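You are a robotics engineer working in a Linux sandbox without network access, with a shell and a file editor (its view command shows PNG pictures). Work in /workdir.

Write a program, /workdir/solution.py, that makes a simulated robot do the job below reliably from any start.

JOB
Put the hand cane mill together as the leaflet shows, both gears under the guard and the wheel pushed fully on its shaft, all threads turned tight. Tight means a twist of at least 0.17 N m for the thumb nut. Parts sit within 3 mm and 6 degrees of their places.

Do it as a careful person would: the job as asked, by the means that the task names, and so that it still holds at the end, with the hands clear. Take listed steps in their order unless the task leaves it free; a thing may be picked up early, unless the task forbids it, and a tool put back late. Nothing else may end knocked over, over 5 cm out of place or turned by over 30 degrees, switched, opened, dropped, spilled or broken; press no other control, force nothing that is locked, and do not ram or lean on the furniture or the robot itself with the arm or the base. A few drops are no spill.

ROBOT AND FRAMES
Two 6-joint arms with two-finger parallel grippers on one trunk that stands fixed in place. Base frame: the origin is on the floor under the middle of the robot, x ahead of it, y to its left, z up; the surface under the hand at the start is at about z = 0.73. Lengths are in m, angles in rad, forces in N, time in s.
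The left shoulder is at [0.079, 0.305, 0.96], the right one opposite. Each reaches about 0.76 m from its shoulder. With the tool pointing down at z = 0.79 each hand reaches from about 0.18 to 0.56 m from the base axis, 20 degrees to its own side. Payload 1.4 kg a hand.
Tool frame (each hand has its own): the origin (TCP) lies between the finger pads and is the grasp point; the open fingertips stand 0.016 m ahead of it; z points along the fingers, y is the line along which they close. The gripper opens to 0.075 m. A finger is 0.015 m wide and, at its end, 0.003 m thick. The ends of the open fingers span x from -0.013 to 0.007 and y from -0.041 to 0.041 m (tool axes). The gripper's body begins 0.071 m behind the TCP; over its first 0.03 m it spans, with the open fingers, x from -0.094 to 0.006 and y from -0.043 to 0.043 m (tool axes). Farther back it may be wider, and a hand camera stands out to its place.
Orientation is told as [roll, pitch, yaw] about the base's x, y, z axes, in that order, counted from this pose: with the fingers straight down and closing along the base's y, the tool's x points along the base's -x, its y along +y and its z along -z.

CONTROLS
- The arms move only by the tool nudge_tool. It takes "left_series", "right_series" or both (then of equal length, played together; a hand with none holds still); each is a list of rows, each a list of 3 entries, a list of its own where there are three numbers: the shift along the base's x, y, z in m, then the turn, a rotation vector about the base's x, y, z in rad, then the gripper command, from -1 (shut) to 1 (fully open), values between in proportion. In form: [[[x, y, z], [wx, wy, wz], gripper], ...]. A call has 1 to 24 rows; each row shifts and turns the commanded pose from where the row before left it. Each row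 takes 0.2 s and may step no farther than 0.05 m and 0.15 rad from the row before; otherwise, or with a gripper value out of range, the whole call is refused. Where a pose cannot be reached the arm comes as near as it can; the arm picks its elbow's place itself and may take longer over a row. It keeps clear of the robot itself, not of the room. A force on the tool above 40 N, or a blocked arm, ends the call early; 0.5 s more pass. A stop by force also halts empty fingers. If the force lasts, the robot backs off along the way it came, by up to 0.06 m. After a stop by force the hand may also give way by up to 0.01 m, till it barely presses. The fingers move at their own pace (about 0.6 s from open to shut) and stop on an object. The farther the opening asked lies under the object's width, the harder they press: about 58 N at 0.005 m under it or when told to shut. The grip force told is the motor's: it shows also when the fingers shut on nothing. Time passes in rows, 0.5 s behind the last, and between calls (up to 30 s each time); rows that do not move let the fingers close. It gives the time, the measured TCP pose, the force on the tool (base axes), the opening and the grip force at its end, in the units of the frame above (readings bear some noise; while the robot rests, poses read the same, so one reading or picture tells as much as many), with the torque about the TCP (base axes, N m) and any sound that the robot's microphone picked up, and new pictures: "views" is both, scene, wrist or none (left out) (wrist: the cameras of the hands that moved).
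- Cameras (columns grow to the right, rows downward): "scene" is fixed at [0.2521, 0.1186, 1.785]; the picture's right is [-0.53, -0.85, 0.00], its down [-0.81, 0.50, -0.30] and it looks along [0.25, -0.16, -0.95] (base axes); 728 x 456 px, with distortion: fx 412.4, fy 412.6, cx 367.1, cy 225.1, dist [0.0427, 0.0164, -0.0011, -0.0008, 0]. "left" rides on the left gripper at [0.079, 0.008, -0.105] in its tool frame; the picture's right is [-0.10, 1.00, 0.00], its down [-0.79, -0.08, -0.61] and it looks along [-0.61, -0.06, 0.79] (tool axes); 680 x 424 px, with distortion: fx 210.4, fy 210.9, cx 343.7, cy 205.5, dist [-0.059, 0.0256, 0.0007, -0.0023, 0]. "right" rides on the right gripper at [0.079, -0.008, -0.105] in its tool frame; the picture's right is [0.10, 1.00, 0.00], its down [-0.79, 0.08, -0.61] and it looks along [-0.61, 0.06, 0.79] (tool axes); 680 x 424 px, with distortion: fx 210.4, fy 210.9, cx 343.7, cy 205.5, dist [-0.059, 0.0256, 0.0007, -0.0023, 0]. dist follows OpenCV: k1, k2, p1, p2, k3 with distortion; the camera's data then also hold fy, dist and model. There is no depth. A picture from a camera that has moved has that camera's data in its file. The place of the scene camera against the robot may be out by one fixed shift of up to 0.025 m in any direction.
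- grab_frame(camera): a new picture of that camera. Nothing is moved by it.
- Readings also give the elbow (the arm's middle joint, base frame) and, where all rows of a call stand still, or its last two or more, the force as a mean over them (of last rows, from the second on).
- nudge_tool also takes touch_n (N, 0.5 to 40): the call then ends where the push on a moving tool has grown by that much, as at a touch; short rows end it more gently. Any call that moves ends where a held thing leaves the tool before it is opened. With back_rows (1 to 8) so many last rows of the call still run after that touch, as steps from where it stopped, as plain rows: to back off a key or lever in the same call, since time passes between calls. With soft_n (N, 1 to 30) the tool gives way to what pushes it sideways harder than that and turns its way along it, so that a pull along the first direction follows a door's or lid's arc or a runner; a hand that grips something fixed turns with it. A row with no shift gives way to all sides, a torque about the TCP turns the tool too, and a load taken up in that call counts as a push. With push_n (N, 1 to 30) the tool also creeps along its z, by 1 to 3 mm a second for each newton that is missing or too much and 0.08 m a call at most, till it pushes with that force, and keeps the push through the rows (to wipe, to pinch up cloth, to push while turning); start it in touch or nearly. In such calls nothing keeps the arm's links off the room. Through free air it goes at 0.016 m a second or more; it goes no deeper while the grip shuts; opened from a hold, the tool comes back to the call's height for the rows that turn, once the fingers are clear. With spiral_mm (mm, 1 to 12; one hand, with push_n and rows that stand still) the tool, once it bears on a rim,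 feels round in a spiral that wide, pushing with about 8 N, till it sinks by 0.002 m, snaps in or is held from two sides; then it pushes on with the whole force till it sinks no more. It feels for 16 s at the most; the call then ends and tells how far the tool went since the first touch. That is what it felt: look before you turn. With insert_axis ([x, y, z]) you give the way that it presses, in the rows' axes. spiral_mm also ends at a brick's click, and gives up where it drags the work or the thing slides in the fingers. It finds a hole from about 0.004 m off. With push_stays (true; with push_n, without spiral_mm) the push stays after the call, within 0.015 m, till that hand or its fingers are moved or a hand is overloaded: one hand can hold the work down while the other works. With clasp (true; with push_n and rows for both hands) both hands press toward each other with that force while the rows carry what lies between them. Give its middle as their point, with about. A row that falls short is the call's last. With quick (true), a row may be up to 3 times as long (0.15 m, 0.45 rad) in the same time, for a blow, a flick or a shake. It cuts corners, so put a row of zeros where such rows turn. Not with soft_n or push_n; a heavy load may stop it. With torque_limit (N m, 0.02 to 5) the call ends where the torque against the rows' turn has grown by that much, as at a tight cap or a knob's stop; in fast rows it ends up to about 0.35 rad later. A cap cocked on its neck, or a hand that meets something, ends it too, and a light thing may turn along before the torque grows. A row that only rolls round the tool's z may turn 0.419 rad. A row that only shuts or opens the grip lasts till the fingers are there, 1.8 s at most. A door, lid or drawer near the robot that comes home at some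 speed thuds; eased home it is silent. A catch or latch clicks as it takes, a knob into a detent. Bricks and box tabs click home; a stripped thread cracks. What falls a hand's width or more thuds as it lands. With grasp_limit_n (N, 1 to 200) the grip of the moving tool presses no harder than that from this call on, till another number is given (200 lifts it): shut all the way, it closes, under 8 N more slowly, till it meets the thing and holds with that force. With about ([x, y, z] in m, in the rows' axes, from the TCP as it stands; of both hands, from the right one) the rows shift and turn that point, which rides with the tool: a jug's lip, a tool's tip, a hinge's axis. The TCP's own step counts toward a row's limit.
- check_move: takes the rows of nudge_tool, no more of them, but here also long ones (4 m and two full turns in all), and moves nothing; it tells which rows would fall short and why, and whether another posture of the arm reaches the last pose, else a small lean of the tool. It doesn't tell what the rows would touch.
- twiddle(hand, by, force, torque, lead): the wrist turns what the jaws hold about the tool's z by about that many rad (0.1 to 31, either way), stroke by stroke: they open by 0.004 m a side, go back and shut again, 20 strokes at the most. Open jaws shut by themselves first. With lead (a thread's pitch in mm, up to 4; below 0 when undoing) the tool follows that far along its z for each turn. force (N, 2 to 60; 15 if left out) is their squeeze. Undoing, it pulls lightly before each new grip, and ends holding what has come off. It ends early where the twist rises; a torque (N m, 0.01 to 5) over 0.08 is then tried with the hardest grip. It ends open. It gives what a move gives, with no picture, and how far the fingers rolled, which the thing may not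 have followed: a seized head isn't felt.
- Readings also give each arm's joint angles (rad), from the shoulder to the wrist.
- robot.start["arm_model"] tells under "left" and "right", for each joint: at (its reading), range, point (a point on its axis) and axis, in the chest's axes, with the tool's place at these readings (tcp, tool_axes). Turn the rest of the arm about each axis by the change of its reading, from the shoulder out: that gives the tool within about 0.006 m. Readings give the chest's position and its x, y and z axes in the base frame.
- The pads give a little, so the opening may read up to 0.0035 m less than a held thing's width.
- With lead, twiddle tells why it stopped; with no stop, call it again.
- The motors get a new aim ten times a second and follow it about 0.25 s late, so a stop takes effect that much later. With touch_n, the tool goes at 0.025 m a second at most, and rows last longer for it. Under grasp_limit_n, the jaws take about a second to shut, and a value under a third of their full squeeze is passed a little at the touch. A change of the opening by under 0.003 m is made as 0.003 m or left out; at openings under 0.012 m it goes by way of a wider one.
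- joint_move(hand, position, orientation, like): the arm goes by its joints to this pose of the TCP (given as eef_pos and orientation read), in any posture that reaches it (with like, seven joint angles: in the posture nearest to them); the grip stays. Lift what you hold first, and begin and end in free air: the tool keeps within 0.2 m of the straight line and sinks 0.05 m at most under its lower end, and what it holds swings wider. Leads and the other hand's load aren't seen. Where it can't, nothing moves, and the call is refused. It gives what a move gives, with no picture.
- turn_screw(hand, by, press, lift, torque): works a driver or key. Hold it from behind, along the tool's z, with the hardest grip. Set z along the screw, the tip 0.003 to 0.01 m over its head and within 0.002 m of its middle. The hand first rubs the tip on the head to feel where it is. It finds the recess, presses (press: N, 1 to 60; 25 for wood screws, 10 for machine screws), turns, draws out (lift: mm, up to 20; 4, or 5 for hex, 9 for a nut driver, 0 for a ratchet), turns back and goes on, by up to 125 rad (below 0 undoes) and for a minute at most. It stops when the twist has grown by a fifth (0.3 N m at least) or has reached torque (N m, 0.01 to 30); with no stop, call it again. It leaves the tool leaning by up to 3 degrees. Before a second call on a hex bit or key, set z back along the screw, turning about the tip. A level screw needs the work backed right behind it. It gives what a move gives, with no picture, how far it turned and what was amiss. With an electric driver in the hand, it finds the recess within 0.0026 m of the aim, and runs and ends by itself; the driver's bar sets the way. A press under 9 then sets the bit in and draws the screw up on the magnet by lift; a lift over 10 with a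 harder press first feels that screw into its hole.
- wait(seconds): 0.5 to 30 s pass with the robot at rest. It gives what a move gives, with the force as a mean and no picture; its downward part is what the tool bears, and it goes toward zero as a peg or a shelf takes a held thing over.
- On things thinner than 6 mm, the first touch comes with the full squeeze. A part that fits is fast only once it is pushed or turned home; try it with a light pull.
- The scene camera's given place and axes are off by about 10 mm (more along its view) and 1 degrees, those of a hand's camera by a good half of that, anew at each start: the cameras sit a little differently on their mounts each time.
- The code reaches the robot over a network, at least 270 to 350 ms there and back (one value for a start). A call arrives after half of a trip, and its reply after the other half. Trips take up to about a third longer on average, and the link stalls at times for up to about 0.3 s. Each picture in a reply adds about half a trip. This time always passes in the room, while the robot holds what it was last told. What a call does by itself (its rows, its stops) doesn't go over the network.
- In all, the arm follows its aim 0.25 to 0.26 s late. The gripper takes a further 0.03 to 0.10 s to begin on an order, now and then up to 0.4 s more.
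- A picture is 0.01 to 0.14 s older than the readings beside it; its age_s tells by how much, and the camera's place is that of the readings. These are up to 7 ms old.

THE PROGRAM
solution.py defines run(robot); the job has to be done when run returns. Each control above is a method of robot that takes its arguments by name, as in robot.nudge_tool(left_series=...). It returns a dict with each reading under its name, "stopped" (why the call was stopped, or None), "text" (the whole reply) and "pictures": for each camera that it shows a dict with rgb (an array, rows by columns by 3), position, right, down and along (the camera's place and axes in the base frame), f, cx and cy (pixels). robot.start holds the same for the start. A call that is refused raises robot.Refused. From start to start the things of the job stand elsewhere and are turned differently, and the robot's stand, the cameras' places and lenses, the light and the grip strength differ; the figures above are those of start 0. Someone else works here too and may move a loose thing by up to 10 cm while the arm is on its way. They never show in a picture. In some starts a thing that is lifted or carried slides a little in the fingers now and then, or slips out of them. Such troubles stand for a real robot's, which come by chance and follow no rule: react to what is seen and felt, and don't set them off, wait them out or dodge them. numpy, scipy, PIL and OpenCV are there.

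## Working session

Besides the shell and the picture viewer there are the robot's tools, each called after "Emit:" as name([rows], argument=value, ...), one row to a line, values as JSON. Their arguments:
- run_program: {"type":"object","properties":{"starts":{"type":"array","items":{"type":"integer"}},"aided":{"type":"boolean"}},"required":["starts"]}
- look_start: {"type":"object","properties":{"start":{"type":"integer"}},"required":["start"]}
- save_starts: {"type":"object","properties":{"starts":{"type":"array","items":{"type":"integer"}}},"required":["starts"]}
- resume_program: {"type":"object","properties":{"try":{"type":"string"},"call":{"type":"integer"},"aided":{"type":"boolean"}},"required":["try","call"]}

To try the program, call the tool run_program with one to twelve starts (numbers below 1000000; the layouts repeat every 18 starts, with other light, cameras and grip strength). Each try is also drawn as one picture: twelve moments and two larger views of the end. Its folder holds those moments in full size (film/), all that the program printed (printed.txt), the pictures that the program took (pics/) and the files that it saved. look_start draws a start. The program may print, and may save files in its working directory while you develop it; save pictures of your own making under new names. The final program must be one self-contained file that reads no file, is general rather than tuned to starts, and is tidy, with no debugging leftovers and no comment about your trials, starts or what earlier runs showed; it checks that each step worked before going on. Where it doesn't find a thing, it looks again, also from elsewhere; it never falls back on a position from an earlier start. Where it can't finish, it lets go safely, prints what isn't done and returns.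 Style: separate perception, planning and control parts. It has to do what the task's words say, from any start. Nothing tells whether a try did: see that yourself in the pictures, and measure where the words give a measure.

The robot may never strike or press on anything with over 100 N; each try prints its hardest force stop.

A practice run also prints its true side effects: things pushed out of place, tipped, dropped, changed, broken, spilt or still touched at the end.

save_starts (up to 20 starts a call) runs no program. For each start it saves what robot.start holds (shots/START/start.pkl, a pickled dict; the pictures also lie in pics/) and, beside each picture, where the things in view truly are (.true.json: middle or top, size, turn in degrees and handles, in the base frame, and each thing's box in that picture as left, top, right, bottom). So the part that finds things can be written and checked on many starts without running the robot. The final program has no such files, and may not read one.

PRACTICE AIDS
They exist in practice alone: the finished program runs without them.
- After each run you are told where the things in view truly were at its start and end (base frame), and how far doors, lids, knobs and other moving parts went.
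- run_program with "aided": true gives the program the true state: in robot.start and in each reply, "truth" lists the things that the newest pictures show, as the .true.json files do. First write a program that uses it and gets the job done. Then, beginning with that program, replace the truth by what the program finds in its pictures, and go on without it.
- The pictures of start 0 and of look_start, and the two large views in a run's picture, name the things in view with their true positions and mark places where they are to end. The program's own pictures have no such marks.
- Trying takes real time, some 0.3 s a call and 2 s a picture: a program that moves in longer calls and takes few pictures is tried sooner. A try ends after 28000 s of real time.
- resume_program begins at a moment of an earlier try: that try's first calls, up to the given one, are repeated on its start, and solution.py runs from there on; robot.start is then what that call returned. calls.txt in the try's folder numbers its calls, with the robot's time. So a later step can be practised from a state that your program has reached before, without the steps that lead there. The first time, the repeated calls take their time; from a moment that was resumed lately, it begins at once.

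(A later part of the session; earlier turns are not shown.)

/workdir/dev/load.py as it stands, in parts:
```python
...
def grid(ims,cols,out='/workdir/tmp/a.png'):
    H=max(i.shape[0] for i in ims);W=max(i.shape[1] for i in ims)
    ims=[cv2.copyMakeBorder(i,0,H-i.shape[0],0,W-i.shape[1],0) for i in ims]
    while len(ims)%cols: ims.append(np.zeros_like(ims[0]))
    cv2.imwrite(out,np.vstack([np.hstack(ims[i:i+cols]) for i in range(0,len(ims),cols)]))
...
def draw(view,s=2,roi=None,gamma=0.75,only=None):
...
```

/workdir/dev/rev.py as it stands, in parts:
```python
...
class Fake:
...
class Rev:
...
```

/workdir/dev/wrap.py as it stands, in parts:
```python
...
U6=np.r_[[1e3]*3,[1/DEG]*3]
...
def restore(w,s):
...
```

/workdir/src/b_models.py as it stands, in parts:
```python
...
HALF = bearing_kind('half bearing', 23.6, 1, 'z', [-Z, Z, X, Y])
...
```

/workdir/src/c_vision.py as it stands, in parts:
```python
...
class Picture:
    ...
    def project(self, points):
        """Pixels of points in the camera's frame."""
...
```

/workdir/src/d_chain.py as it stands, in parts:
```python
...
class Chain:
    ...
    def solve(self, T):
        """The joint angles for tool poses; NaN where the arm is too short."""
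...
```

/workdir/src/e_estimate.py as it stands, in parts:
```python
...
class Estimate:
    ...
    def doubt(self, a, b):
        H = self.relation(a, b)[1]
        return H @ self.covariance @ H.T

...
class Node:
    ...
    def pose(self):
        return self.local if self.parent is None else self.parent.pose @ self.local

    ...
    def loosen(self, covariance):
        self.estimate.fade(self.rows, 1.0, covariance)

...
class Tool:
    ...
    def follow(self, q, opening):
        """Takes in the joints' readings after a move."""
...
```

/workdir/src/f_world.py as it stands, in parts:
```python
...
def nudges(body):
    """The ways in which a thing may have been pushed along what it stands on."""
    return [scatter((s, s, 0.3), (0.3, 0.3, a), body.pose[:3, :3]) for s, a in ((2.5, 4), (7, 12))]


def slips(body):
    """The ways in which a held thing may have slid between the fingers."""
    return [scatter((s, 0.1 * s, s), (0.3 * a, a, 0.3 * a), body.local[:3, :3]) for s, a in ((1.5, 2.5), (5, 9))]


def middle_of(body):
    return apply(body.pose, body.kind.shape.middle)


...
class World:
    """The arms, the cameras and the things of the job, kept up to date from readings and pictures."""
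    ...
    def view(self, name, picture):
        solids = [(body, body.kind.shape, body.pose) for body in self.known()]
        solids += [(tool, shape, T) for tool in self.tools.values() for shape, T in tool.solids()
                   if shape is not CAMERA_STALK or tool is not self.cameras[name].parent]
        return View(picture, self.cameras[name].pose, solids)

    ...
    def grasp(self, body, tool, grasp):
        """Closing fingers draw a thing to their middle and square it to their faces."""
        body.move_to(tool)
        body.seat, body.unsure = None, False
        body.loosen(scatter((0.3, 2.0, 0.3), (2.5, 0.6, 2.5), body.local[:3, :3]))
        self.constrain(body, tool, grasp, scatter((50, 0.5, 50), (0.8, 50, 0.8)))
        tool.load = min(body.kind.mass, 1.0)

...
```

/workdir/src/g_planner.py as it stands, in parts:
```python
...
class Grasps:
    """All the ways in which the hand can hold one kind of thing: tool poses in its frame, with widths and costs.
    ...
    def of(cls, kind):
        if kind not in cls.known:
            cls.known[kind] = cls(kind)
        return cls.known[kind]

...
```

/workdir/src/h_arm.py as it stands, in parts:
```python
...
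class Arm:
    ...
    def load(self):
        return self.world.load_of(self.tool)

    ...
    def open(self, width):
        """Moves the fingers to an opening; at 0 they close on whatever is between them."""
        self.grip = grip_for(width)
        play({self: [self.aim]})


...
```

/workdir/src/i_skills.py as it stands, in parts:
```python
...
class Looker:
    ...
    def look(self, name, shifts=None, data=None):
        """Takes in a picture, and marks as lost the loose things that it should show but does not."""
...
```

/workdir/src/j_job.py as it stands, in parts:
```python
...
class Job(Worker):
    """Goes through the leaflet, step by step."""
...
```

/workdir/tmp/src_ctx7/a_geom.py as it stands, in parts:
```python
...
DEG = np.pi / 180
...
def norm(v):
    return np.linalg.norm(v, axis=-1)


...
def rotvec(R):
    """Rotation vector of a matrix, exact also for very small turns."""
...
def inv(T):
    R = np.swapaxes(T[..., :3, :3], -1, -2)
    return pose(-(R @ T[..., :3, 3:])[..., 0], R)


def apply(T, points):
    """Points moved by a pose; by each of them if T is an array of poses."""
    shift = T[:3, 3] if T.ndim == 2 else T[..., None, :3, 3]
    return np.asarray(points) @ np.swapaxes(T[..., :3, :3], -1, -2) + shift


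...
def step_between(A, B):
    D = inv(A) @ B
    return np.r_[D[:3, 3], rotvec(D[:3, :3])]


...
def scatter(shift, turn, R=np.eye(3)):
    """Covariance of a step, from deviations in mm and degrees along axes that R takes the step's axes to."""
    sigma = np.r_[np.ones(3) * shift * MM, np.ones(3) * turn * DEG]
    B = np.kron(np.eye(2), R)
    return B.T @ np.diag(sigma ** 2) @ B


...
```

```bash
cd /workdir; cat > tmp/tilt.py <<'E'
exec(open('/workdir/dev/rev.py').read())
import sys
np.set_printoptions(precision=1,suppress=True,linewidth=200)
for run in sys.argv[1:]:
    R=Rev(run);body=R.W.bodies[11];out=[];L0=None
    for r in R.looks:
        restore(R.w,r['state'])
        if body.held and body.parent is R.W.tools['right'] and len(out)<9:
            if L0 is None: L0=body.local
            t=min([t for t in r['truth'] if t['name']=='half bearing'],key=lambda t:norm(t['centre']-middle_of(body)))
            tool=body.parent
            out.append(f"{r['call']}{r['name'][0]}:T{t['tilt']}/E{np.arccos(body.pose[2,2])/DEG:.0f}/h{rotvec(body.local[:3,:3]@L0[:3,:3].T)[1]/DEG:.1f}/p{np.arcsin(tool.chain.tool(tool.q)[2,2])/DEG:.1f}")
    print(run,*out)
E
python tmp/tilt.py 022_start{0,2,4,6,11,13,15,17} 021_start{2,3,6,15}
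```

```text
022_start0 219r:T0/E1/h0.0/p-40.9 221r:T1/E1/h0.3/p-39.5 227r:T2/E0/h0.4/p-39.1 242r:T2/E0/h0.4/p-39.0
022_start2 238r:T0/E0/h0.0/p-44.4 240r:T0/E1/h0.2/p-43.5 245r:T1/E0/h0.2/p-42.7 250r:T1/E0/h0.2/p-43.0 255r:T1/E0/h0.1/p-43.1 260r:T1/E0/h0.1/p-43.0 275r:T0/E0/h0.1/p-43.4
022_start4 197r:T0/E0/h0.0/p-40.9 199r:T0/E0/h0.1/p-40.3 208r:T0/E0/h0.1/p-40.3 213r:T0/E0/h0.0/p-40.3 228r:T0/E0/h0.1/p-40.2
022_start6 298r:T0/E2/h0.0/p-41.7 300r:T2/E1/h0.6/p-39.3 305r:T3/E1/h0.9/p-38.6 310r:T3/E1/h1.3/p-38.4 325r:T2/E1/h1.2/p-38.1
022_start11 278r:T0/E3/h0.0/p-42.4 280r:T2/E1/h0.3/p-40.2 287r:T3/E0/h0.6/p-39.6 292r:T3/E0/h0.8/p-39.5 294r:T3/E0/h1.0/p-39.2 299r:T4/E0/h1.2/p-38.7 306r:T4/E0/h1.3/p-38.8 309l:T4/E0/h1.0/p-38.8 312r:T3/E0/h0.7/p-39.5
022_start13 301r:T0/E2/h0.0/p-40.8 303r:T2/E1/h0.4/p-39.5 309r:T2/E0/h0.6/p-39.0 314r:T2/E0/h0.7/p-38.9 319r:T3/E0/h0.8/p-38.7 325r:T2/E0/h0.8/p-38.8 328l:T2/E0/h0.7/p-38.8 334r:T3/E0/h0.6/p-38.8 339r:T2/E0/h0.6/p-38.9
022_start15 248r:T0/E2/h0.0/p-41.6 250r:T1/E1/h0.1/p-40.0 259r:T2/E0/h0.1/p-39.4 264r:T2/E0/h0.1/p-39.2 269r:T2/E0/h0.2/p-39.5 274r:T2/E0/h0.3/p-39.5 282r:T2/E0/h0.3/p-39.2 291r:T2/E0/h0.5/p-39.4 293l:T2/E0/h0.2/p-39.5
022_start17 193r:T0/E4/h0.0/p-42.9 195r:T3/E1/h0.6/p-38.4 199r:T4/E0/h1.0/p-37.6 204r:T4/E0/h1.4/p-37.3 208r:T5/E0/h1.6/p-36.9 217r:T5/E0/h1.8/p-37.0 220l:T5/E0/h1.6/p-37.0 226r:T5/E1/h2.0/p-36.8 231r:T6/E0/h2.0/p-36.3
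021_start2 210r:T0/E1/h0.0/p-44.1 212r:T0/E0/h-0.0/p-44.1 221r:T1/E0/h0.0/p-43.8 226r:T1/E0/h0.0/p-43.6 230r:T1/E0/h0.1/p-43.8 235r:T1/E0/h0.1/p-43.7 250r:T0/E1/h0.1/p-44.1
021_start3 199r:T0/E3/h0.0/p-43.5 201r:T2/E1/h0.5/p-41.1 208r:T3/E0/h0.7/p-40.4 213r:T3/E0/h0.9/p-40.1 215r:T4/E0/h1.0/p-39.8 222r:T4/E0/h1.0/p-39.8 225l:T4/E0/h0.8/p-39.8 231r:T4/E0/h0.8/p-40.0 246r:T2/E1/h0.8/p-40.2
021_start6 296r:T1/E2/h0.0/p-41.5 298r:T2/E1/h0.5/p-39.8 303r:T3/E0/h0.8/p-38.7 308r:T3/E1/h1.1/p-38.7 323r:T2/E1/h1.0/p-38.6
021_start15 198r:T0/E2/h0.0/p-41.4 200r:T2/E1/h0.4/p-39.8 209r:T2/E0/h0.6/p-39.0 214r:T3/E0/h0.7/p-39.0 219r:T3/E0/h0.8/p-38.7 224r:T3/E0/h0.8/p-38.9 234r:T19/E1/h0.2/p-38.9 237l:T19/E1/h0.2/p-38.9 243r:T2/E1/h-16.7/p-55.7
```

```bash
cd /workdir && cat > tmp/tilt2.py <<'E'
exec(open('/workdir/dev/rev.py').read())
import sys
np.set_printoptions(precision=1,suppress=True,linewidth=200)
for run in sys.argv[1:]:
    R=Rev(run);body=R.W.bodies[11];out=[];tool=R.W.tools['right']
    for i,r in enumerate(R.looks):
        restore(R.w,r['state'])
        if body.held: break
    print(run)
    for r in R.looks[i-4:i+3]:
        restore(R.w,r['state']);L=inv(tool.pose)@body.pose
        t=min([t for t in r['truth'] if t['name']=='half bearing'],key=lambda t:norm(t['centre']-middle_of(body)))
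        print(' ',r['call'],r['name'][0],'held' if body.held else '','T',t['tilt'],'Ez',np.arcsin(body.pose[2,:2])/DEG,'tool pitch est %.1f read %.1f'%(np.arcsin(tool.pose[2,2])/DEG,np.arcsin(tool.chain.tool(tool.q)[2,2])/DEG),'err',(middle_of(body)-t['centre'])*1e3,'inhand',L[:3,3]*1e3,'%.1f'%(np.arctan2(L[0,2],-L[2,2])/DEG))
E
python tmp/tilt2.py 022_start{17,11,4}; sed -n 1,235p src/c_vision.py | grep -n "def \|class "
```

```text
022_start17
  180 l  T 0 Ez [0.6 0.4] tool pitch est -89.8 read -87.1 err [-0.8 -2.  -0.3] inhand [-50.  317.5 220. ] 0.9
  184 r  T 0 Ez [0.4 0.3] tool pitch est -42.0 read -43.0 err [-0.9 -1.7 -0.3] inhand [28.6  1.  43.8] -47.7
  186 r  T 0 Ez [0.4 0.1] tool pitch est -42.1 read -43.1 err [-0.9 -1.7 -0.3] inhand [14.  -0.6 31.9] -47.8
  188 r  T 0 Ez [0.3 0.1] tool pitch est -41.7 read -42.7 err [-1.  -1.8 -0.3] inhand [ 1.3 -0.8 18.7] -48.2
  193 r held T 0 Ez [ 0.7 -3.8] tool pitch est -42.2 read -42.9 err [-1.5 -1.4 -1.2] inhand [-0.7 -0.6 18.1] -51.6
  195 r held T 3 Ez [-0.1 -0.8] tool pitch est -38.5 read -38.4 err [ 0.5 -1.6 -0.3] inhand [-0.3 -0.8 18.8] -52.3
  199 r held T 4 Ez [-0.1 -0.4] tool pitch est -37.7 read -37.6 err [ 1.3 -1.5 -0.6] inhand [-0.1 -0.8 19. ] -52.7
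022_start11
  264 l  T 0 Ez [0.3 0.3] tool pitch est -89.8 read -88.6 err [ 0.3 -1.  -0.4] inhand [-19.5 371.  226.6] 0.5
  268 r  T 0 Ez [0.2 0.2] tool pitch est -41.7 read -42.5 err [ 0.2 -0.6 -0.3] inhand [30.1  1.4 43.7] -48.1
  271 r  T 0 Ez [0.2 0.1] tool pitch est -41.9 read -42.8 err [-0.  -0.5 -0.3] inhand [13.5  0.3 30.5] -47.9
  273 r  T 0 Ez [0.1 0.1] tool pitch est -42.1 read -42.9 err [-0.  -0.4 -0.3] inhand [ 0.2  0.2 18.7] -47.8
  278 r held T 0 Ez [ 0.2 -2.5] tool pitch est -41.7 read -42.4 err [-0.4 -0.4 -0.8] inhand [-0.7 -0.8 17.2] -50.8
  280 r held T 2 Ez [ 0.7 -0.7] tool pitch est -39.6 read -40.2 err [-0.3 -1.6 -0. ] inhand [-0.3 -0.9 17.3] -51.1
  287 r held T 3 Ez [-0.  -0.4] tool pitch est -38.9 read -39.6 err [-0.2 -0.9 -0.3] inhand [-0.2 -0.8 17.3] -51.4
022_start4
  179 l  T 0 Ez [0.2 0.2] tool pitch est -89.9 read -89.2 err [-1.  -0.4 -0.2] inhand [ 44.5 438.9 219.4] 0.2
  183 r  T 0 Ez [0.  0.2] tool pitch est -41.7 read -40.7 err [-0.8 -0.2 -0.2] inhand [28.9  3.7 45. ] -48.1
  188 r  T 0 Ez [-0.1  0.1] tool pitch est -41.8 read -40.8 err [-0.8 -0.2 -0.2] inhand [14.  -0.7 30.7] -48.1
  190 r  T 0 Ez [-0.1  0.1] tool pitch est -41.6 read -40.6 err [-0.8 -0.2 -0.3] inhand [-0.  -0.1 18.8] -48.3
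  197 r held T 0 Ez [ 0.1 -0.2] tool pitch est -42.0 read -40.9 err [-1.3 -0.2  0.4] inhand [-1.2 -0.3 17.6] -48.2
  199 r held T 0 Ez [-0.3 -0.1] tool pitch est -41.9 read -40.3 err [ 0.1 -0.4  0.9] inhand [-1.3 -0.1 17.9] -48.2
  208 r held T 0 Ez [-0.1 -0. ] tool pitch est -41.8 read -40.3 err [0.3 0.4 0.2] inhand [-1.3 -0.  18. ] -48.2
9:class Picture:
12:    def __init__(self, data, balance=(1, 1, 1)):
26:    def _paint_likelihoods(image):
29:        def tone(middle, full, none, grey, strong):
40:    def grain(self):
46:    def project(self, points):
55:    def rays(self, pixels):
61:    def shows(self, points, border=3):
67:    def sample(image, pixels):
72:def first_hits(solids, rays, shrink=0.0):
81:class Outline:
84:    def __init__(self, picture, shape, root, local, solids, spacing=3.0, most=400):
107:    def _shares(self, spacing):
116:    def _overlap(a, ra, b, rb):
120:    def search(self, window, rim_only=False):
147:class Matches:
150:    def __init__(self, outlines, spread, rim_only):
159:    def _all(self, name):
162:    def match(self, step, sigma):
169:    def best_step(self, covariance, tries=480):
199:def in_camera(view, skip=()):
204:def fit(views, members, T, covariance, skip=(), rim_only=False):
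```

```bash
cd /workdir && sed -n 55,235p src/c_vision.py
```

```text
    def rays(self, pixels):
        """Unit rays in the camera's frame."""
        K = np.array([[self.focal[0], 0, self.centre[0]], [0, self.focal[1], self.centre[1]], [0, 0, 1]])
        xy = cv2.undistortPoints(np.asarray(pixels, float).reshape(-1, 1, 2), K, np.array(self.dist))[:, 0]
        return unit(np.c_[xy, np.ones(len(xy))])

    def shows(self, points, border=3):
        pixels = self.project(points)
        return ((points[..., 2] > 0.02) & (np.hypot(points[..., 0], points[..., 1]) < self.field * points[..., 2])
                & (pixels > border).all(-1) & (pixels < [self.width - 1 - border, self.height - 1 - border]).all(-1))

    @staticmethod
    def sample(image, pixels):
        """The image at pixels of the shape (rows, columns, 2)."""
        return cv2.remap(image, np.ascontiguousarray(pixels, np.float32), None, cv2.INTER_LINEAR)


def first_hits(solids, rays, shrink=0.0):
    """Distance and paint of what each camera ray meets; solids lists (shape, pose in the camera's frame)."""
    reach, paint = np.full(len(rays), np.inf), np.zeros(len(rays), int)
    for shape, T in solids:
        r, p = shape.cast(-T[:3, :3].T @ T[:3, 3], rays @ T[:3, :3], shrink)
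        paint, reach = np.where(r < reach, p, paint), np.minimum(r, reach)
    return reach, paint


class Outline:
    """The visible edge points of a model that sits at local in a root, with the picture's edges near each."""

    def __init__(self, picture, shape, root, local, solids, spacing=3.0, most=400):
        self.picture, edges, T = picture, shape.edges, root @ local
        middle = apply(T, shape.middle)
        self.solids = [(s, P) for s, P in solids if self._overlap(middle, shape.radius, apply(P, s.middle), s.radius)]
        points = apply(T, edges.points)
        facing = np.einsum('nkd,nd->nk', edges.normals, points @ T[:3, :3])
        index = np.flatnonzero(picture.shows(points) & (~edges.smooth | (facing[:, 0] * facing[:, 1] < 0)))
        points = points[index]
        tangent = picture.project(points + edges.along[index] @ T[:3, :3].T * 1e-4) - picture.project(points)
        length = norm(tangent) * shape.step / 1e-4
        spacing = max(spacing, length.sum() / (2 * most))
        keep = np.diff(np.floor(np.cumsum(np.minimum(length, spacing)) / spacing + 1e-6), prepend=0) > 0
        keep[keep] = first_hits(self.solids, unit(points[keep]), 0.25 * MM)[0] > norm(points[keep]) - 0.3 * MM
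        points, index = points[keep], index[keep]
        self.count, self.own = len(index), edges.paints[index]
        self.normal = unit(tangent[keep]) @ np.array([[0, 1.0], [-1.0, 0]])
        moved = picture.project(points[:, None] + np.vstack([np.zeros(3), root[:3, :3].T * 1e-5]))
        self.pixels = moved[:, 0]
        slope = ((moved[:, 1:] - moved[:, :1]) * self.normal[:, None]).sum(2) / 1e-5
        self.gradient = np.c_[slope, np.cross(apply(local, edges.points[index]), slope)]
        self.noise = np.hypot(0.45, 0.15 * MM * norm(slope))
        self.share = self._shares(spacing) * np.minimum((0.53 / self.noise) ** 2, 1)

    def _shares(self, spacing):
        """Edges of the model that fall on each other in the picture share one edge's weight."""
        apart, normal = self.pixels[:, None] - self.pixels, self.normal[:, None]
        across = abs((apart * normal).sum(2))
        along = abs(apart[..., 0] * normal[..., 1] - apart[..., 1] * normal[..., 0])
        overlap = ramp(across, 2.2, 0.8) * ramp(along, 0.8 * spacing, 0.2 * spacing) * (abs(self.normal @ self.normal.T) > 0.9)
        return 1 / np.maximum(overlap.sum(1), 1)

    @staticmethod
    def _overlap(a, ra, b, rb):
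        cones = np.arcsin(np.minimum([ra / norm(a), rb / norm(b)], 1))
        return cones.max() > 1.5 or np.arccos(np.clip(unit(a) @ unit(b), -1, 1)) < cones.sum() + 0.02

    def search(self, window, rim_only=False):
        """Looks along each point's normal for edges that have the right paints on their two sides."""
        picture, normal, self.window = self.picture, self.normal, window
        offsets = np.arange(-window - 3, window + 4, dtype=float)
        line = self.pixels[:, None] + offsets[:, None] * normal[:, None]
        gx, gy = picture.sample(picture.slope_x, line), picture.sample(picture.slope_y, line)
        nx, ny = normal[:, None, :1], normal[:, None, 1:]
        across, lengthwise = norm(gx * nx + gy * ny), norm(gx * ny - gy * nx)
        strength = np.maximum(across - 1.2 * lengthwise, 0) / (picture.sample(picture.level, line) + 1e-6)
        before, here, after = across[:, 2:-4], across[:, 3:-3], across[:, 4:-2]
        strength = strength[:, 3:-3] ** 2
        weight = strength / (strength + 0.035 ** 2) * ((here > before) & (here >= after))
        beside = picture.rays(np.vstack([self.pixels - 1.5 * normal, self.pixels + 1.5 * normal]))
        sides = first_hits(self.solids, beside)[1].reshape(2, -1) == self.own
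        self.rim = sides[0] != sides[1]
        for paint in set(self.own) & set(picture.paints):
            rows = self.own == paint
            likely = picture.sample(picture.paints[paint], line[rows])
            for side, seen in zip(sides, (likely[:, 1:-5], likely[:, 5:-1])):
                weight[rows] *= np.where(side[rows, None], 0.15 + 0.85 * seen, 1 - 0.8 * seen)
        if rim_only:
            weight *= self.rim[:, None]
        place = offsets[3:-3] + np.clip(0.5 * (after - before) / (2 * here - before - after + 1e-9), -0.5, 0.5)
        best = np.argsort(-weight, axis=1)[:, :min(8, 2 + window // 2)]
        self.found, self.weight = np.take_along_axis(place, best, 1), np.take_along_axis(weight, best, 1)


class Matches:
    """The outlines of one rigid group in some pictures, taken together."""

    def __init__(self, outlines, spread, rim_only):
        self.outlines = outlines
        self.gradient, self.noise, self.share = self._all('gradient'), self._all('noise'), self._all('share')
        self.blur = np.sqrt((self.gradient @ spread * self.gradient).sum(1).mean())
        self.window = int(np.clip(3 * self.blur + 2, 4, 48))
        for outline in outlines:
            outline.search(self.window, rim_only)
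        self.found, self.weight, self.rim = self._all('found'), self._all('weight'), self._all('rim')

    def _all(self, name):
        return np.concatenate([getattr(outline, name) for outline in self.outlines])

    def match(self, step, sigma):
        """For each point, how far the picture's edge lies beyond it after the step, and the confidence in that."""
        gap = self.found - (self.gradient @ step)[:, None]
        share = self.weight * np.exp(-0.5 * (gap / sigma) ** 2)
        total = share.sum(1)
        return (share * gap).sum(1) / (total + 1e-9), total / (total + 0.15)

    def best_step(self, covariance, tries=480):
        """The step, drawn from a Gaussian, that lays the outlines best on the pictures' edges."""
        root = square_root(covariance)
        some = slice(None, None, len(self.found) // 350 + 1)
        gradient, span = (self.gradient[some] @ root).astype(np.float32), 4 * self.window
        grid = np.arange(span + 1, dtype=np.float32) / 2 - self.window
        gaps = (self.found[some, :, None].astype(np.float32) - grid) ** 2
        rows = np.arange(len(gradient)) * (span + 1)
        mean, spread = np.zeros(6), np.eye(6) * 1.3
        for _ in range(9):
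            sigma = np.float32(max(0.9, 0.35 * np.sqrt(((gradient @ spread) ** 2).sum(1).mean())))
            table = np.log1p((self.weight[some, :, None] * np.exp(gaps / (-2 * sigma ** 2))).max(1) / 0.2)
            table[:, [0, -1]] = 0
            steps = mean + RANDOM.standard_normal((tries, 6)) @ spread.T
            steps[0] = mean
            at = np.clip(2 * steps.astype(np.float32) @ gradient.T + span / 2 + 0.5, 0, span).astype(int)
            score = table.ravel()[at + rows] @ self.share[some] - 1.0 * (steps ** 2).sum(1)
            elite = steps[np.argsort(-score)[:tries // 20]]
            mean = elite.mean(0)
            spread = np.linalg.cholesky(0.85 * np.cov(elite.T) + 0.1 * spread @ spread.T)
            if sigma <= 0.91:
                break
        return root @ mean


View = namedtuple('View', 'picture camera solids')
Fit = namedtuple('Fit', 'pose information pull score count')
NO_FIT = Fit(None, None, None, 0.0, 0)


def in_camera(view, skip=()):
    """The view's solids in its camera's frame, without those that belong to the owners in skip."""
    return [(shape, inv(view.camera) @ T) for owner, shape, T in view.solids if owner not in skip]


def fit(views, members, T, covariance, skip=(), rim_only=False):
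    """Fits a rigid group of (shape, local pose), thought to be at T give or take the covariance, to the views.

    The result holds the best pose, the normal equations of the pictures' evidence on a step from there, and the share
    of the group's edge points that the pictures bear out.
    """
    others, now, spread = [in_camera(view, skip) for view in views], T, covariance
    for rounds_left in (3, 2, 1, 0):
        outlines = []
        for view, solids in zip(views, others):
            root = inv(view.camera) @ now
            solids = solids + [(shape, root @ local) for shape, local in members]
            outlines += [Outline(view.picture, shape, root, local, solids) for shape, local in members]
        outlines = [outline for outline in outlines if outline.count > 3]
        if sum(outline.count for outline in outlines) < 12:
            return NO_FIT
        matches = Matches(outlines, spread, rim_only)
        if matches.blur < 1.0 or not rounds_left:
            break
        now = stepped(now, matches.best_step(spread))
        spread = spread * max(0.2, 0.7 / matches.blur) ** 2
    start, step, G = step_between(T, now), np.zeros(6), matches.gradient
    for sigma in (1.6, 1.3, 1.1, 1.0, 0.9, 0.8, 0.8):
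        gap, confidence = matches.match(step, sigma)
        confidence = confidence * matches.share
        weight = confidence / matches.noise ** 2 * min(1.0, 40 * len(views) / (confidence.sum() + 1e-9))
        information = G.T @ (G * weight[:, None])
        pull = G.T @ (weight * gap) + information @ (start + step)
        step = covariance @ np.linalg.solve(np.eye(6) + information @ covariance, pull) - start
    counts = matches.share * np.where(matches.rim, 1.0, 0.0 if rim_only else 0.6)
    score = counts @ matches.match(step, 0.8)[1] / (counts.sum() + 1e-9)
    return Fit(stepped(now, step), information, pull - information @ (start + step), score, int(matches.share.sum()))
```

```bash
cd /workdir && awk '$1>=188 && $1<=222' runs/022_start17/log.txt | grep -E "look|triang" | grep -oE "^[0-9]+|\*?hal11[^ ]*|tri.*" | tr '\n' ' '; echo; awk '$1>=273 && $1<=310' runs/022_start11/log.txt | grep -E "look|triang" | grep -oE "^[0-9]+|\*?hal11[^ ]*|tri.*" | tr '\n' ' '; sed -n 1,82p src/e_estimate.py
```

```text
188 *hal11:51/89 193 *hal11:59/78 195 *hal11:65/63 199 *hal11:65/68 204 *hal11:65/68 208 *hal11:67/69 217 *hal11:68/67U 220 hal11:53/60U 220 triangulate [ 0.1 -0.1 -0.  -0.   0.4 -0. ] 
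273 *hal11:56/90 278 *hal11:71/79 280 *hal11:65/67 287 *hal11:63/65 292 *hal11:67/67 294 *hal11:65/67 299 *hal11:68/66 306 *hal11:67/66U 309 hal11:51/69U 309 triangulate [-0.   0.2  0.2  0.6  0.3 -0.1] 

# ======================================================================================
# Perception: one joint estimate of the arms' errors, the cameras' places and the things' poses
# ======================================================================================
class Estimate:
    """An extended Kalman filter whose state is the errors of a tree of nodes."""

    def __init__(self):
        self.nodes, self.covariance = [], np.zeros((0, 0))

    def add(self, node, covariance):
        size = len(self.covariance)
        self.covariance = np.pad(self.covariance, (0, len(covariance)))
        self.covariance[size:, size:] = covariance
        self.nodes.append(node)
        return slice(size, size + len(covariance))

    def relation(self, a, b):
        """The pose of node b in node a (None is the base), and the gradient of its step by the state."""
        if a is None:
            return b.pose, b.gradient()
        T = inv(a.pose) @ b.pose
        return T, b.gradient() - carried(T) @ a.gradient()

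    def doubt(self, a, b):
        H = self.relation(a, b)[1]
        return H @ self.covariance @ H.T

    def correct(self, a, b, information, pull, floor):
        """Takes in normal equations on the step of b in a, trusting them no further than the covariance floor."""
        H = self.relation(a, b)[1]
        cross = self.covariance @ H.T
        gain = cross @ np.linalg.inv(np.eye(6) + information @ (H @ cross + floor))
        change = gain @ pull
        self.covariance -= gain @ information @ cross.T
        self.covariance = (self.covariance + self.covariance.T) / 2
        for node in self.nodes:
            node.absorb(change[node.rows])

    def fade(self, rows, keep, covariance):
        """Keeps a share of what is known of some rows, and adds fresh doubt."""
        self.covariance[rows] *= np.reshape(keep, (-1, 1))
        self.covariance[:, rows] *= keep
        self.covariance[rows, rows] += covariance


class Node:
    """Something that is fixed at an uncertain pose in its parent."""

    def __init__(self, estimate, parent, local, covariance):
        self.estimate, self.parent, self.local = estimate, parent, local
        self.rows = estimate.add(self, covariance)

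    @property
    def pose(self):
        return self.local if self.parent is None else self.parent.pose @ self.local

    def gradient(self):
        size = len(self.estimate.covariance)
        J = np.zeros((6, size)) if self.parent is None else carried(self.local) @ self.parent.gradient()
        J[:, self.rows] += np.eye(6)
        return J

    def absorb(self, step):
        self.local = stepped(self.local, step)

    def loosen(self, covariance):
        self.estimate.fade(self.rows, 1.0, covariance)

    def reset(self, parent, local, covariance):
        self.parent, self.local = parent, local
        self.estimate.fade(self.rows, 0.0, covariance)

    def move_to(self, parent):
        """Hands the node to another parent without moving it."""
        self.local, H = self.estimate.relation(parent, self)
        self.parent, P = parent, self.estimate.covariance
        P[self.rows] = H @ P
        P[:, self.rows] = P @ H.T
```

```bash
cd /workdir && cat dev/replay.py dev/load.py; grep -n "^def scatter" -A8 src/a_geom.py
```

```text
"""Replays the survey of logged runs with the present code; prints the error of the parts against the truth."""
exec(open('/workdir/dev/rev.py').read())
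import resource
np.set_printoptions(precision=1,suppress=True,linewidth=200)
def errs(W,T):
    E=[]
    for b in [W.frame]+W.parts:
        c=[t for t in T if KINDS.get(t['name']) is b.kind]
        if b.lost or not c or b.kind in(CHUTE,GUARD,WHEEL,SHORT,LONG): continue
        m=middle_of(b)-(b is W.frame)*2.8*MM*Z;t=min(c,key=lambda t:norm(t['centre']-m));E.append(m-t['centre'])
    E=np.array(E);return '%d mean %s rms %.1f'%(len(E),np.median(E,0)*1e3,1e3*np.median(norm(E)))
for run in sys.argv[1:]:
    R=Rev(run);w=Job(Fake(R.L['start']));W=w.world;n=0;T=R.L['start']['truth']
    for r in R.L['rows']:
        if r['kind']!='look':
            if r['reply'].get('left_grip_width',1)<.07 or r['reply'].get('right_grip_width',1)<.07: break
            W.follow(r['reply']);continue
        m=r['meta'];f=R.files[tuple(np.round(m['position'],4))+(round(m.get('age_s',0),3),)]
        fits=w.look(r['name'],data=dict(m,rgb=np.array(Image.open(f).convert('RGB'))));n+=1;last=r
        sc=np.mean([f.score for f in fits.values() if f.count>40] or [0])
    restore(R.w,last['state'])
    print(run,n,'new',errs(W,T),'| old',errs(R.W,T),'off',*[t.errors[0]/DEG for t in W.tools.values()],'mem',resource.getrusage(0).ru_maxrss>>10,flush=True)
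import os;os.environ["OMP_NUM_THREADS"]="1";os.environ["OPENBLAS_NUM_THREADS"]="1"
import glob,pickle,json,time,sys,os
def source(upto='z'): return ''.join(open(f).read() for f in sorted(glob.glob('/workdir/src/*.py')) if os.path.basename(f)[0]<=upto)
for _f in sorted(glob.glob('/workdir/src/*.py')): exec(compile(open(_f).read(),_f,'exec'))
np.set_printoptions(precision=2,suppress=True,linewidth=170)
U6=np.r_[[1e3]*3,[1/DEG]*3]
def start_of(s): return pickle.load(open(f'/workdir/shots/{s}/start.pkl','rb'))
def truth_of(s): return json.load(open(glob.glob(f'/workdir/shots/{s}/pics/*scene*.true.json')[0]))['things']
def grid(ims,cols,out='/workdir/tmp/a.png'):
    H=max(i.shape[0] for i in ims);W=max(i.shape[1] for i in ims)
    ims=[cv2.copyMakeBorder(i,0,H-i.shape[0],0,W-i.shape[1],0) for i in ims]
    while len(ims)%cols: ims.append(np.zeros_like(ims[0]))
    cv2.imwrite(out,np.vstack([np.hstack(ims[i:i+cols]) for i in range(0,len(ims),cols)]))
KINDS={'cane mill frame':FRAME,'juice pan':PAN,'half bearing':HALF,'double bearing':DOUBLE,'short roller':SHORT,'long roller':LONG,'gear guard':GUARD,'mill top plate':PLATE,'hand wheel':WHEEL,'feed chute':CHUTE,'thumb nut':NUT}
def layout(s):
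    T=truth_of(s);g=lambda n:[t for t in T if t['name']==n]
    out=[]
    for tray,n,k,dy in((LEFT_TRAY,'juice pan',PAN,0),(RIGHT_TRAY,'mill top plate',PLATE,0)):
        t=g(n)[0];P=flat_pose(*t['centre'][:2],TABLE+.006,t['yaw']*DEG)@inv([p for kk,p in KIT[tray] if kk is k][0]);out.append([tray,P]);out+=[[kk,P@p] for kk,p in KIT[tray]]
    t=g('feed chute')[0]
    if t['tilt']>10: [o for o in out if o[0] is CHUTE][0][1]=flat_pose(*t['centre'][:2],t['foot_top_z'][0],t['yaw']*DEG)@CHUTE.beds[2]
    hs=[o for o in out if o[0] is HALF][1:]
    for t in g('half bearing'):
        if t['tilt']<10 and min(norm(o[1][:2,3]-t['centre'][:2]) for o in hs)>.01: out[1][1]=flat_pose(*t['centre'],t['yaw']*DEG)
    t=g('cane mill frame')[0]
    return out,flat_pose(*t['centre'][:2],TABLE,t['yaw']*DEG)
def draw(view,s=2,roi=None,gamma=0.75,only=None):
    pic=view.picture;im=(255*(pic.rgb[...,::-1]/255.)**gamma).astype(np.uint8);flip=pic.width==680
    if flip: im=im[::-1,::-1]
    x0,y0,x1,y1=roi or (0,0,pic.width,pic.height)
    im=cv2.resize(np.ascontiguousarray(im[y0:y1,x0:x1]),None,fx=s,fy=s,interpolation=cv2.INTER_CUBIC);sc=in_camera(view)
    for (own,_,_),(sh,T) in zip(view.solids,sc):
        if sh in ARM_LINKS or sh is PALM or sh is CAMERA_STALK or (only and own not in only): continue
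        o=Outline(pic,sh,T,SAME,sc,spacing=1.5 if s>1.5 else 2.5,most=5000)
        if o.count<2: continue
        c=Matches([o],np.zeros((6,6)),False).match(np.zeros(6),0.8)[1]
        for u,cc in zip(o.pixels,c):
            if flip:u=np.array([679,423])-u
            u=(u-[x0,y0]+0.5)*s-0.5
            cv2.circle(im,(int(u[0]*16),int(u[1]*16)),14 if s>2.5 else 10,(0,255,0) if cc>0.5 else (255,0,255),-1,cv2.LINE_AA,4)
    return im
def given(d): return pose(d['position'],orthonormal(np.c_[d['right'],d['down'],d['along']]))
132:def scatter(shift, turn, R=np.eye(3)):
133-    """Covariance of a step, from deviations in mm and degrees along axes that R takes the step's axes to."""
134-    sigma = np.r_[np.ones(3) * shift * MM, np.ones(3) * turn * DEG]
135-    B = np.kron(np.eye(2), R)
136-    return B.T @ np.diag(sigma ** 2) @ B
137-
138-
139-def square_root(covariance):
140-    values, vectors = np.linalg.eigh(covariance)
```

```bash
cd /workdir && cat > tmp/hand1.py <<'E'
"""Replays from checkpoint 1 to the first held looks of the right half bearing."""
exec(open('/workdir/dev/rev.py').read())
import sys
np.set_printoptions(precision=1,suppress=True,linewidth=200)
if os.environ.get('X'): exec(open(os.environ['X']).read())
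V='-v' in sys.argv
for run in [a for a in sys.argv[1:] if a!='-v']:
    R=Rev(run);ck=pickle.load(open(R.dir+'/ck_1.pkl','rb'));w=Job(Fake(ck['start']));restore(w,ck['state']);W=w.world
    body=W.bodies[11];tool=W.tools['right'];n=0;out=[]
    def pr(tag):
        L=inv(tool.pose)@body.pose;D=W.estimate.doubt(tool,body)
        if V: print(' ',tag,L[:3,3]*1e3,'%.1f'%(np.arctan2(L[0,2],-L[2,2])/DEG),'sd',np.sqrt(np.diag(D))*U6)
    for r in R.L['rows']:
        if r['call']<=ck['calls']: continue
        if r['kind']!='look':
            W.follow(r['reply'])
            if not body.held and r['reply']['right_grasp_force']>20:
                G=Grasps.of(HALF).poses;g=G[norm((G-inv(body.pose)@tool.pose)[:,:3].reshape(-1,12)*np.tile([1,1,1,30],3)).argmin()]
                pr('before');W.grasp(body,tool,g);pr('grasped')
            continue
        m=r['meta'];f=R.files[tuple(np.round(m['position'],4))+(round(m.get('age_s',0),3),)]
        if body.held: body.loosen(scatter(0.08,0.1))
        fits=w.look(r['name'],{body:slips(body) if body.held else nudges(body)},data=dict(m,rgb=np.array(Image.open(f).convert('RGB'))))
        pr(r['call'])
        if body.held:
            t=min([t for t in r['truth'] if t['name']=='half bearing'],key=lambda t:norm(t['centre']-middle_of(body)))
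            out.append(f"T{t['tilt']}/E{np.arccos(body.pose[2,2])/DEG:.1f}{'U'*body.unsure}");n+=1
            if n>3: break
    print(run,*out)
E
python tmp/hand1.py 022_start17 -v
```

```text
  184 [28.6  1.  43.7] -47.7 sd [0.6 0.7 0.8 0.2 0.3 0.3]
  186 [14.  -0.6 31.9] -47.8 sd [0.5 0.6 0.7 0.2 0.3 0.3]
  188 [ 1.3 -0.8 18.7] -48.2 sd [0.5 0.6 0.7 0.2 0.3 0.3]
  before [-1.3 -0.6 17.7] -47.9 sd [0.5 0.6 0.7 0.2 0.3 0.3]
  grasped [-1.3 -0.  17.7] -47.9 sd [0.5 0.7 0.8 0.6 0.8 0.8]
  193 [-0.7 -0.6 18.1] -51.6 sd [0.4 0.7 0.7 0.4 0.5 0.7]
  195 [-0.3 -0.8 18.8] -52.3 sd [0.4 0.7 0.7 0.3 0.4 0.7]
  199 [-0.1 -0.8 19.1] -52.7 sd [0.4 0.6 0.6 0.3 0.3 0.6]
  204 [-0.  -0.8 19.2] -53.0 sd [0.4 0.6 0.6 0.3 0.3 0.6]
022_start17 T0/E3.9 T3/E0.8 T4/E0.4 T4/E0.4
```

```bash
cd /workdir && cat > tmp/x1.py <<'E'
_ti=World.take_in
ims=[]
def ti(s,name,b,found,slack=0.):
    if b.held:
        pull=found.pull+found.information@step_between(b.pose,found.pose)
        print('   fit step',step_between(b.pose,found.pose)*U6,'free',np.linalg.solve(found.information,pull)*U6,'sd',np.sqrt(np.diag(np.linalg.inv(found.information)))*U6,'%.2f'%found.score)
        if len(ims)<4:
            v=s.view(name,LAST[0]);u=np.array([679,423])-v.picture.project(apply(inv(v.camera),middle_of(b)));x0,y0=int(u[0]-35),int(u[1]-30)
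            ims.append(draw(v._replace(solids=[]),9,(x0,y0,x0+70,y0+60)));ims.append(draw(v,9,(x0,y0,x0+70,y0+60),only=[b]));grid(ims,2)
    _ti(s,name,b,found,slack)
World.take_in=ti
_lk=World.look;LAST=[0]
def lk(s,n,p,sh=None): LAST[0]=p;return _lk(s,n,p,sh)
World.look=lk
E
X=tmp/x1.py python tmp/hand1.py 022_start17 -v
```

```text
  184 [28.6  1.  43.7] -47.7 sd [0.6 0.7 0.8 0.2 0.3 0.3]
  186 [14.  -0.6 31.9] -47.8 sd [0.5 0.6 0.7 0.2 0.3 0.3]
  188 [ 1.3 -0.8 18.7] -48.2 sd [0.5 0.6 0.7 0.2 0.3 0.3]
  before [-1.3 -0.6 17.7] -47.9 sd [0.5 0.6 0.7 0.2 0.3 0.3]
  grasped [-1.3 -0.  17.7] -47.9 sd [0.5 0.7 0.8 0.6 0.8 0.8]
   fit step [ 1.   0.7 -1.2 -4.4 -0.4 -0. ] free [ 1.2  1.5 -1.5 -5.6 -0.5 -0.7] sd [0.6 0.7 0.1 0.4 0.5 1.9] 0.58
  193 [-0.7 -0.6 18.1] -51.6 sd [0.4 0.7 0.7 0.4 0.5 0.7]
   fit step [ 0.4  0.1 -0.3 -0.9  0.5 -0.2] free [ 0.6 -0.  -0.4 -1.8  0.8 -1.1] sd [0.5 0.7 0.1 0.5 0.5 1.7] 0.65
  195 [-0.3 -0.8 18.8] -52.3 sd [0.4 0.7 0.7 0.3 0.4 0.7]
   fit step [ 0.1  0.1 -0.3 -0.6  0.3 -0.1] free [ 0.2 -0.1 -0.4 -1.6  0.7 -0.4] sd [0.5 0.7 0.1 0.5 0.5 1.7] 0.64
  199 [-0.1 -0.8 19.1] -52.7 sd [0.4 0.6 0.6 0.3 0.3 0.6]
   fit step [ 0.   0.  -0.1 -0.5 -0.1  0. ] free [-0.  -0.2 -0.2 -1.4 -0.2  0.3] sd [0.5 0.7 0.1 0.5 0.5 1.7] 0.64
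  204 [-0.  -0.8 19.2] -53.0 sd [0.4 0.6 0.6 0.3 0.3 0.6]
022_start17 T0/E3.9 T3/E0.8 T4/E0.4 T4/E0.4
```

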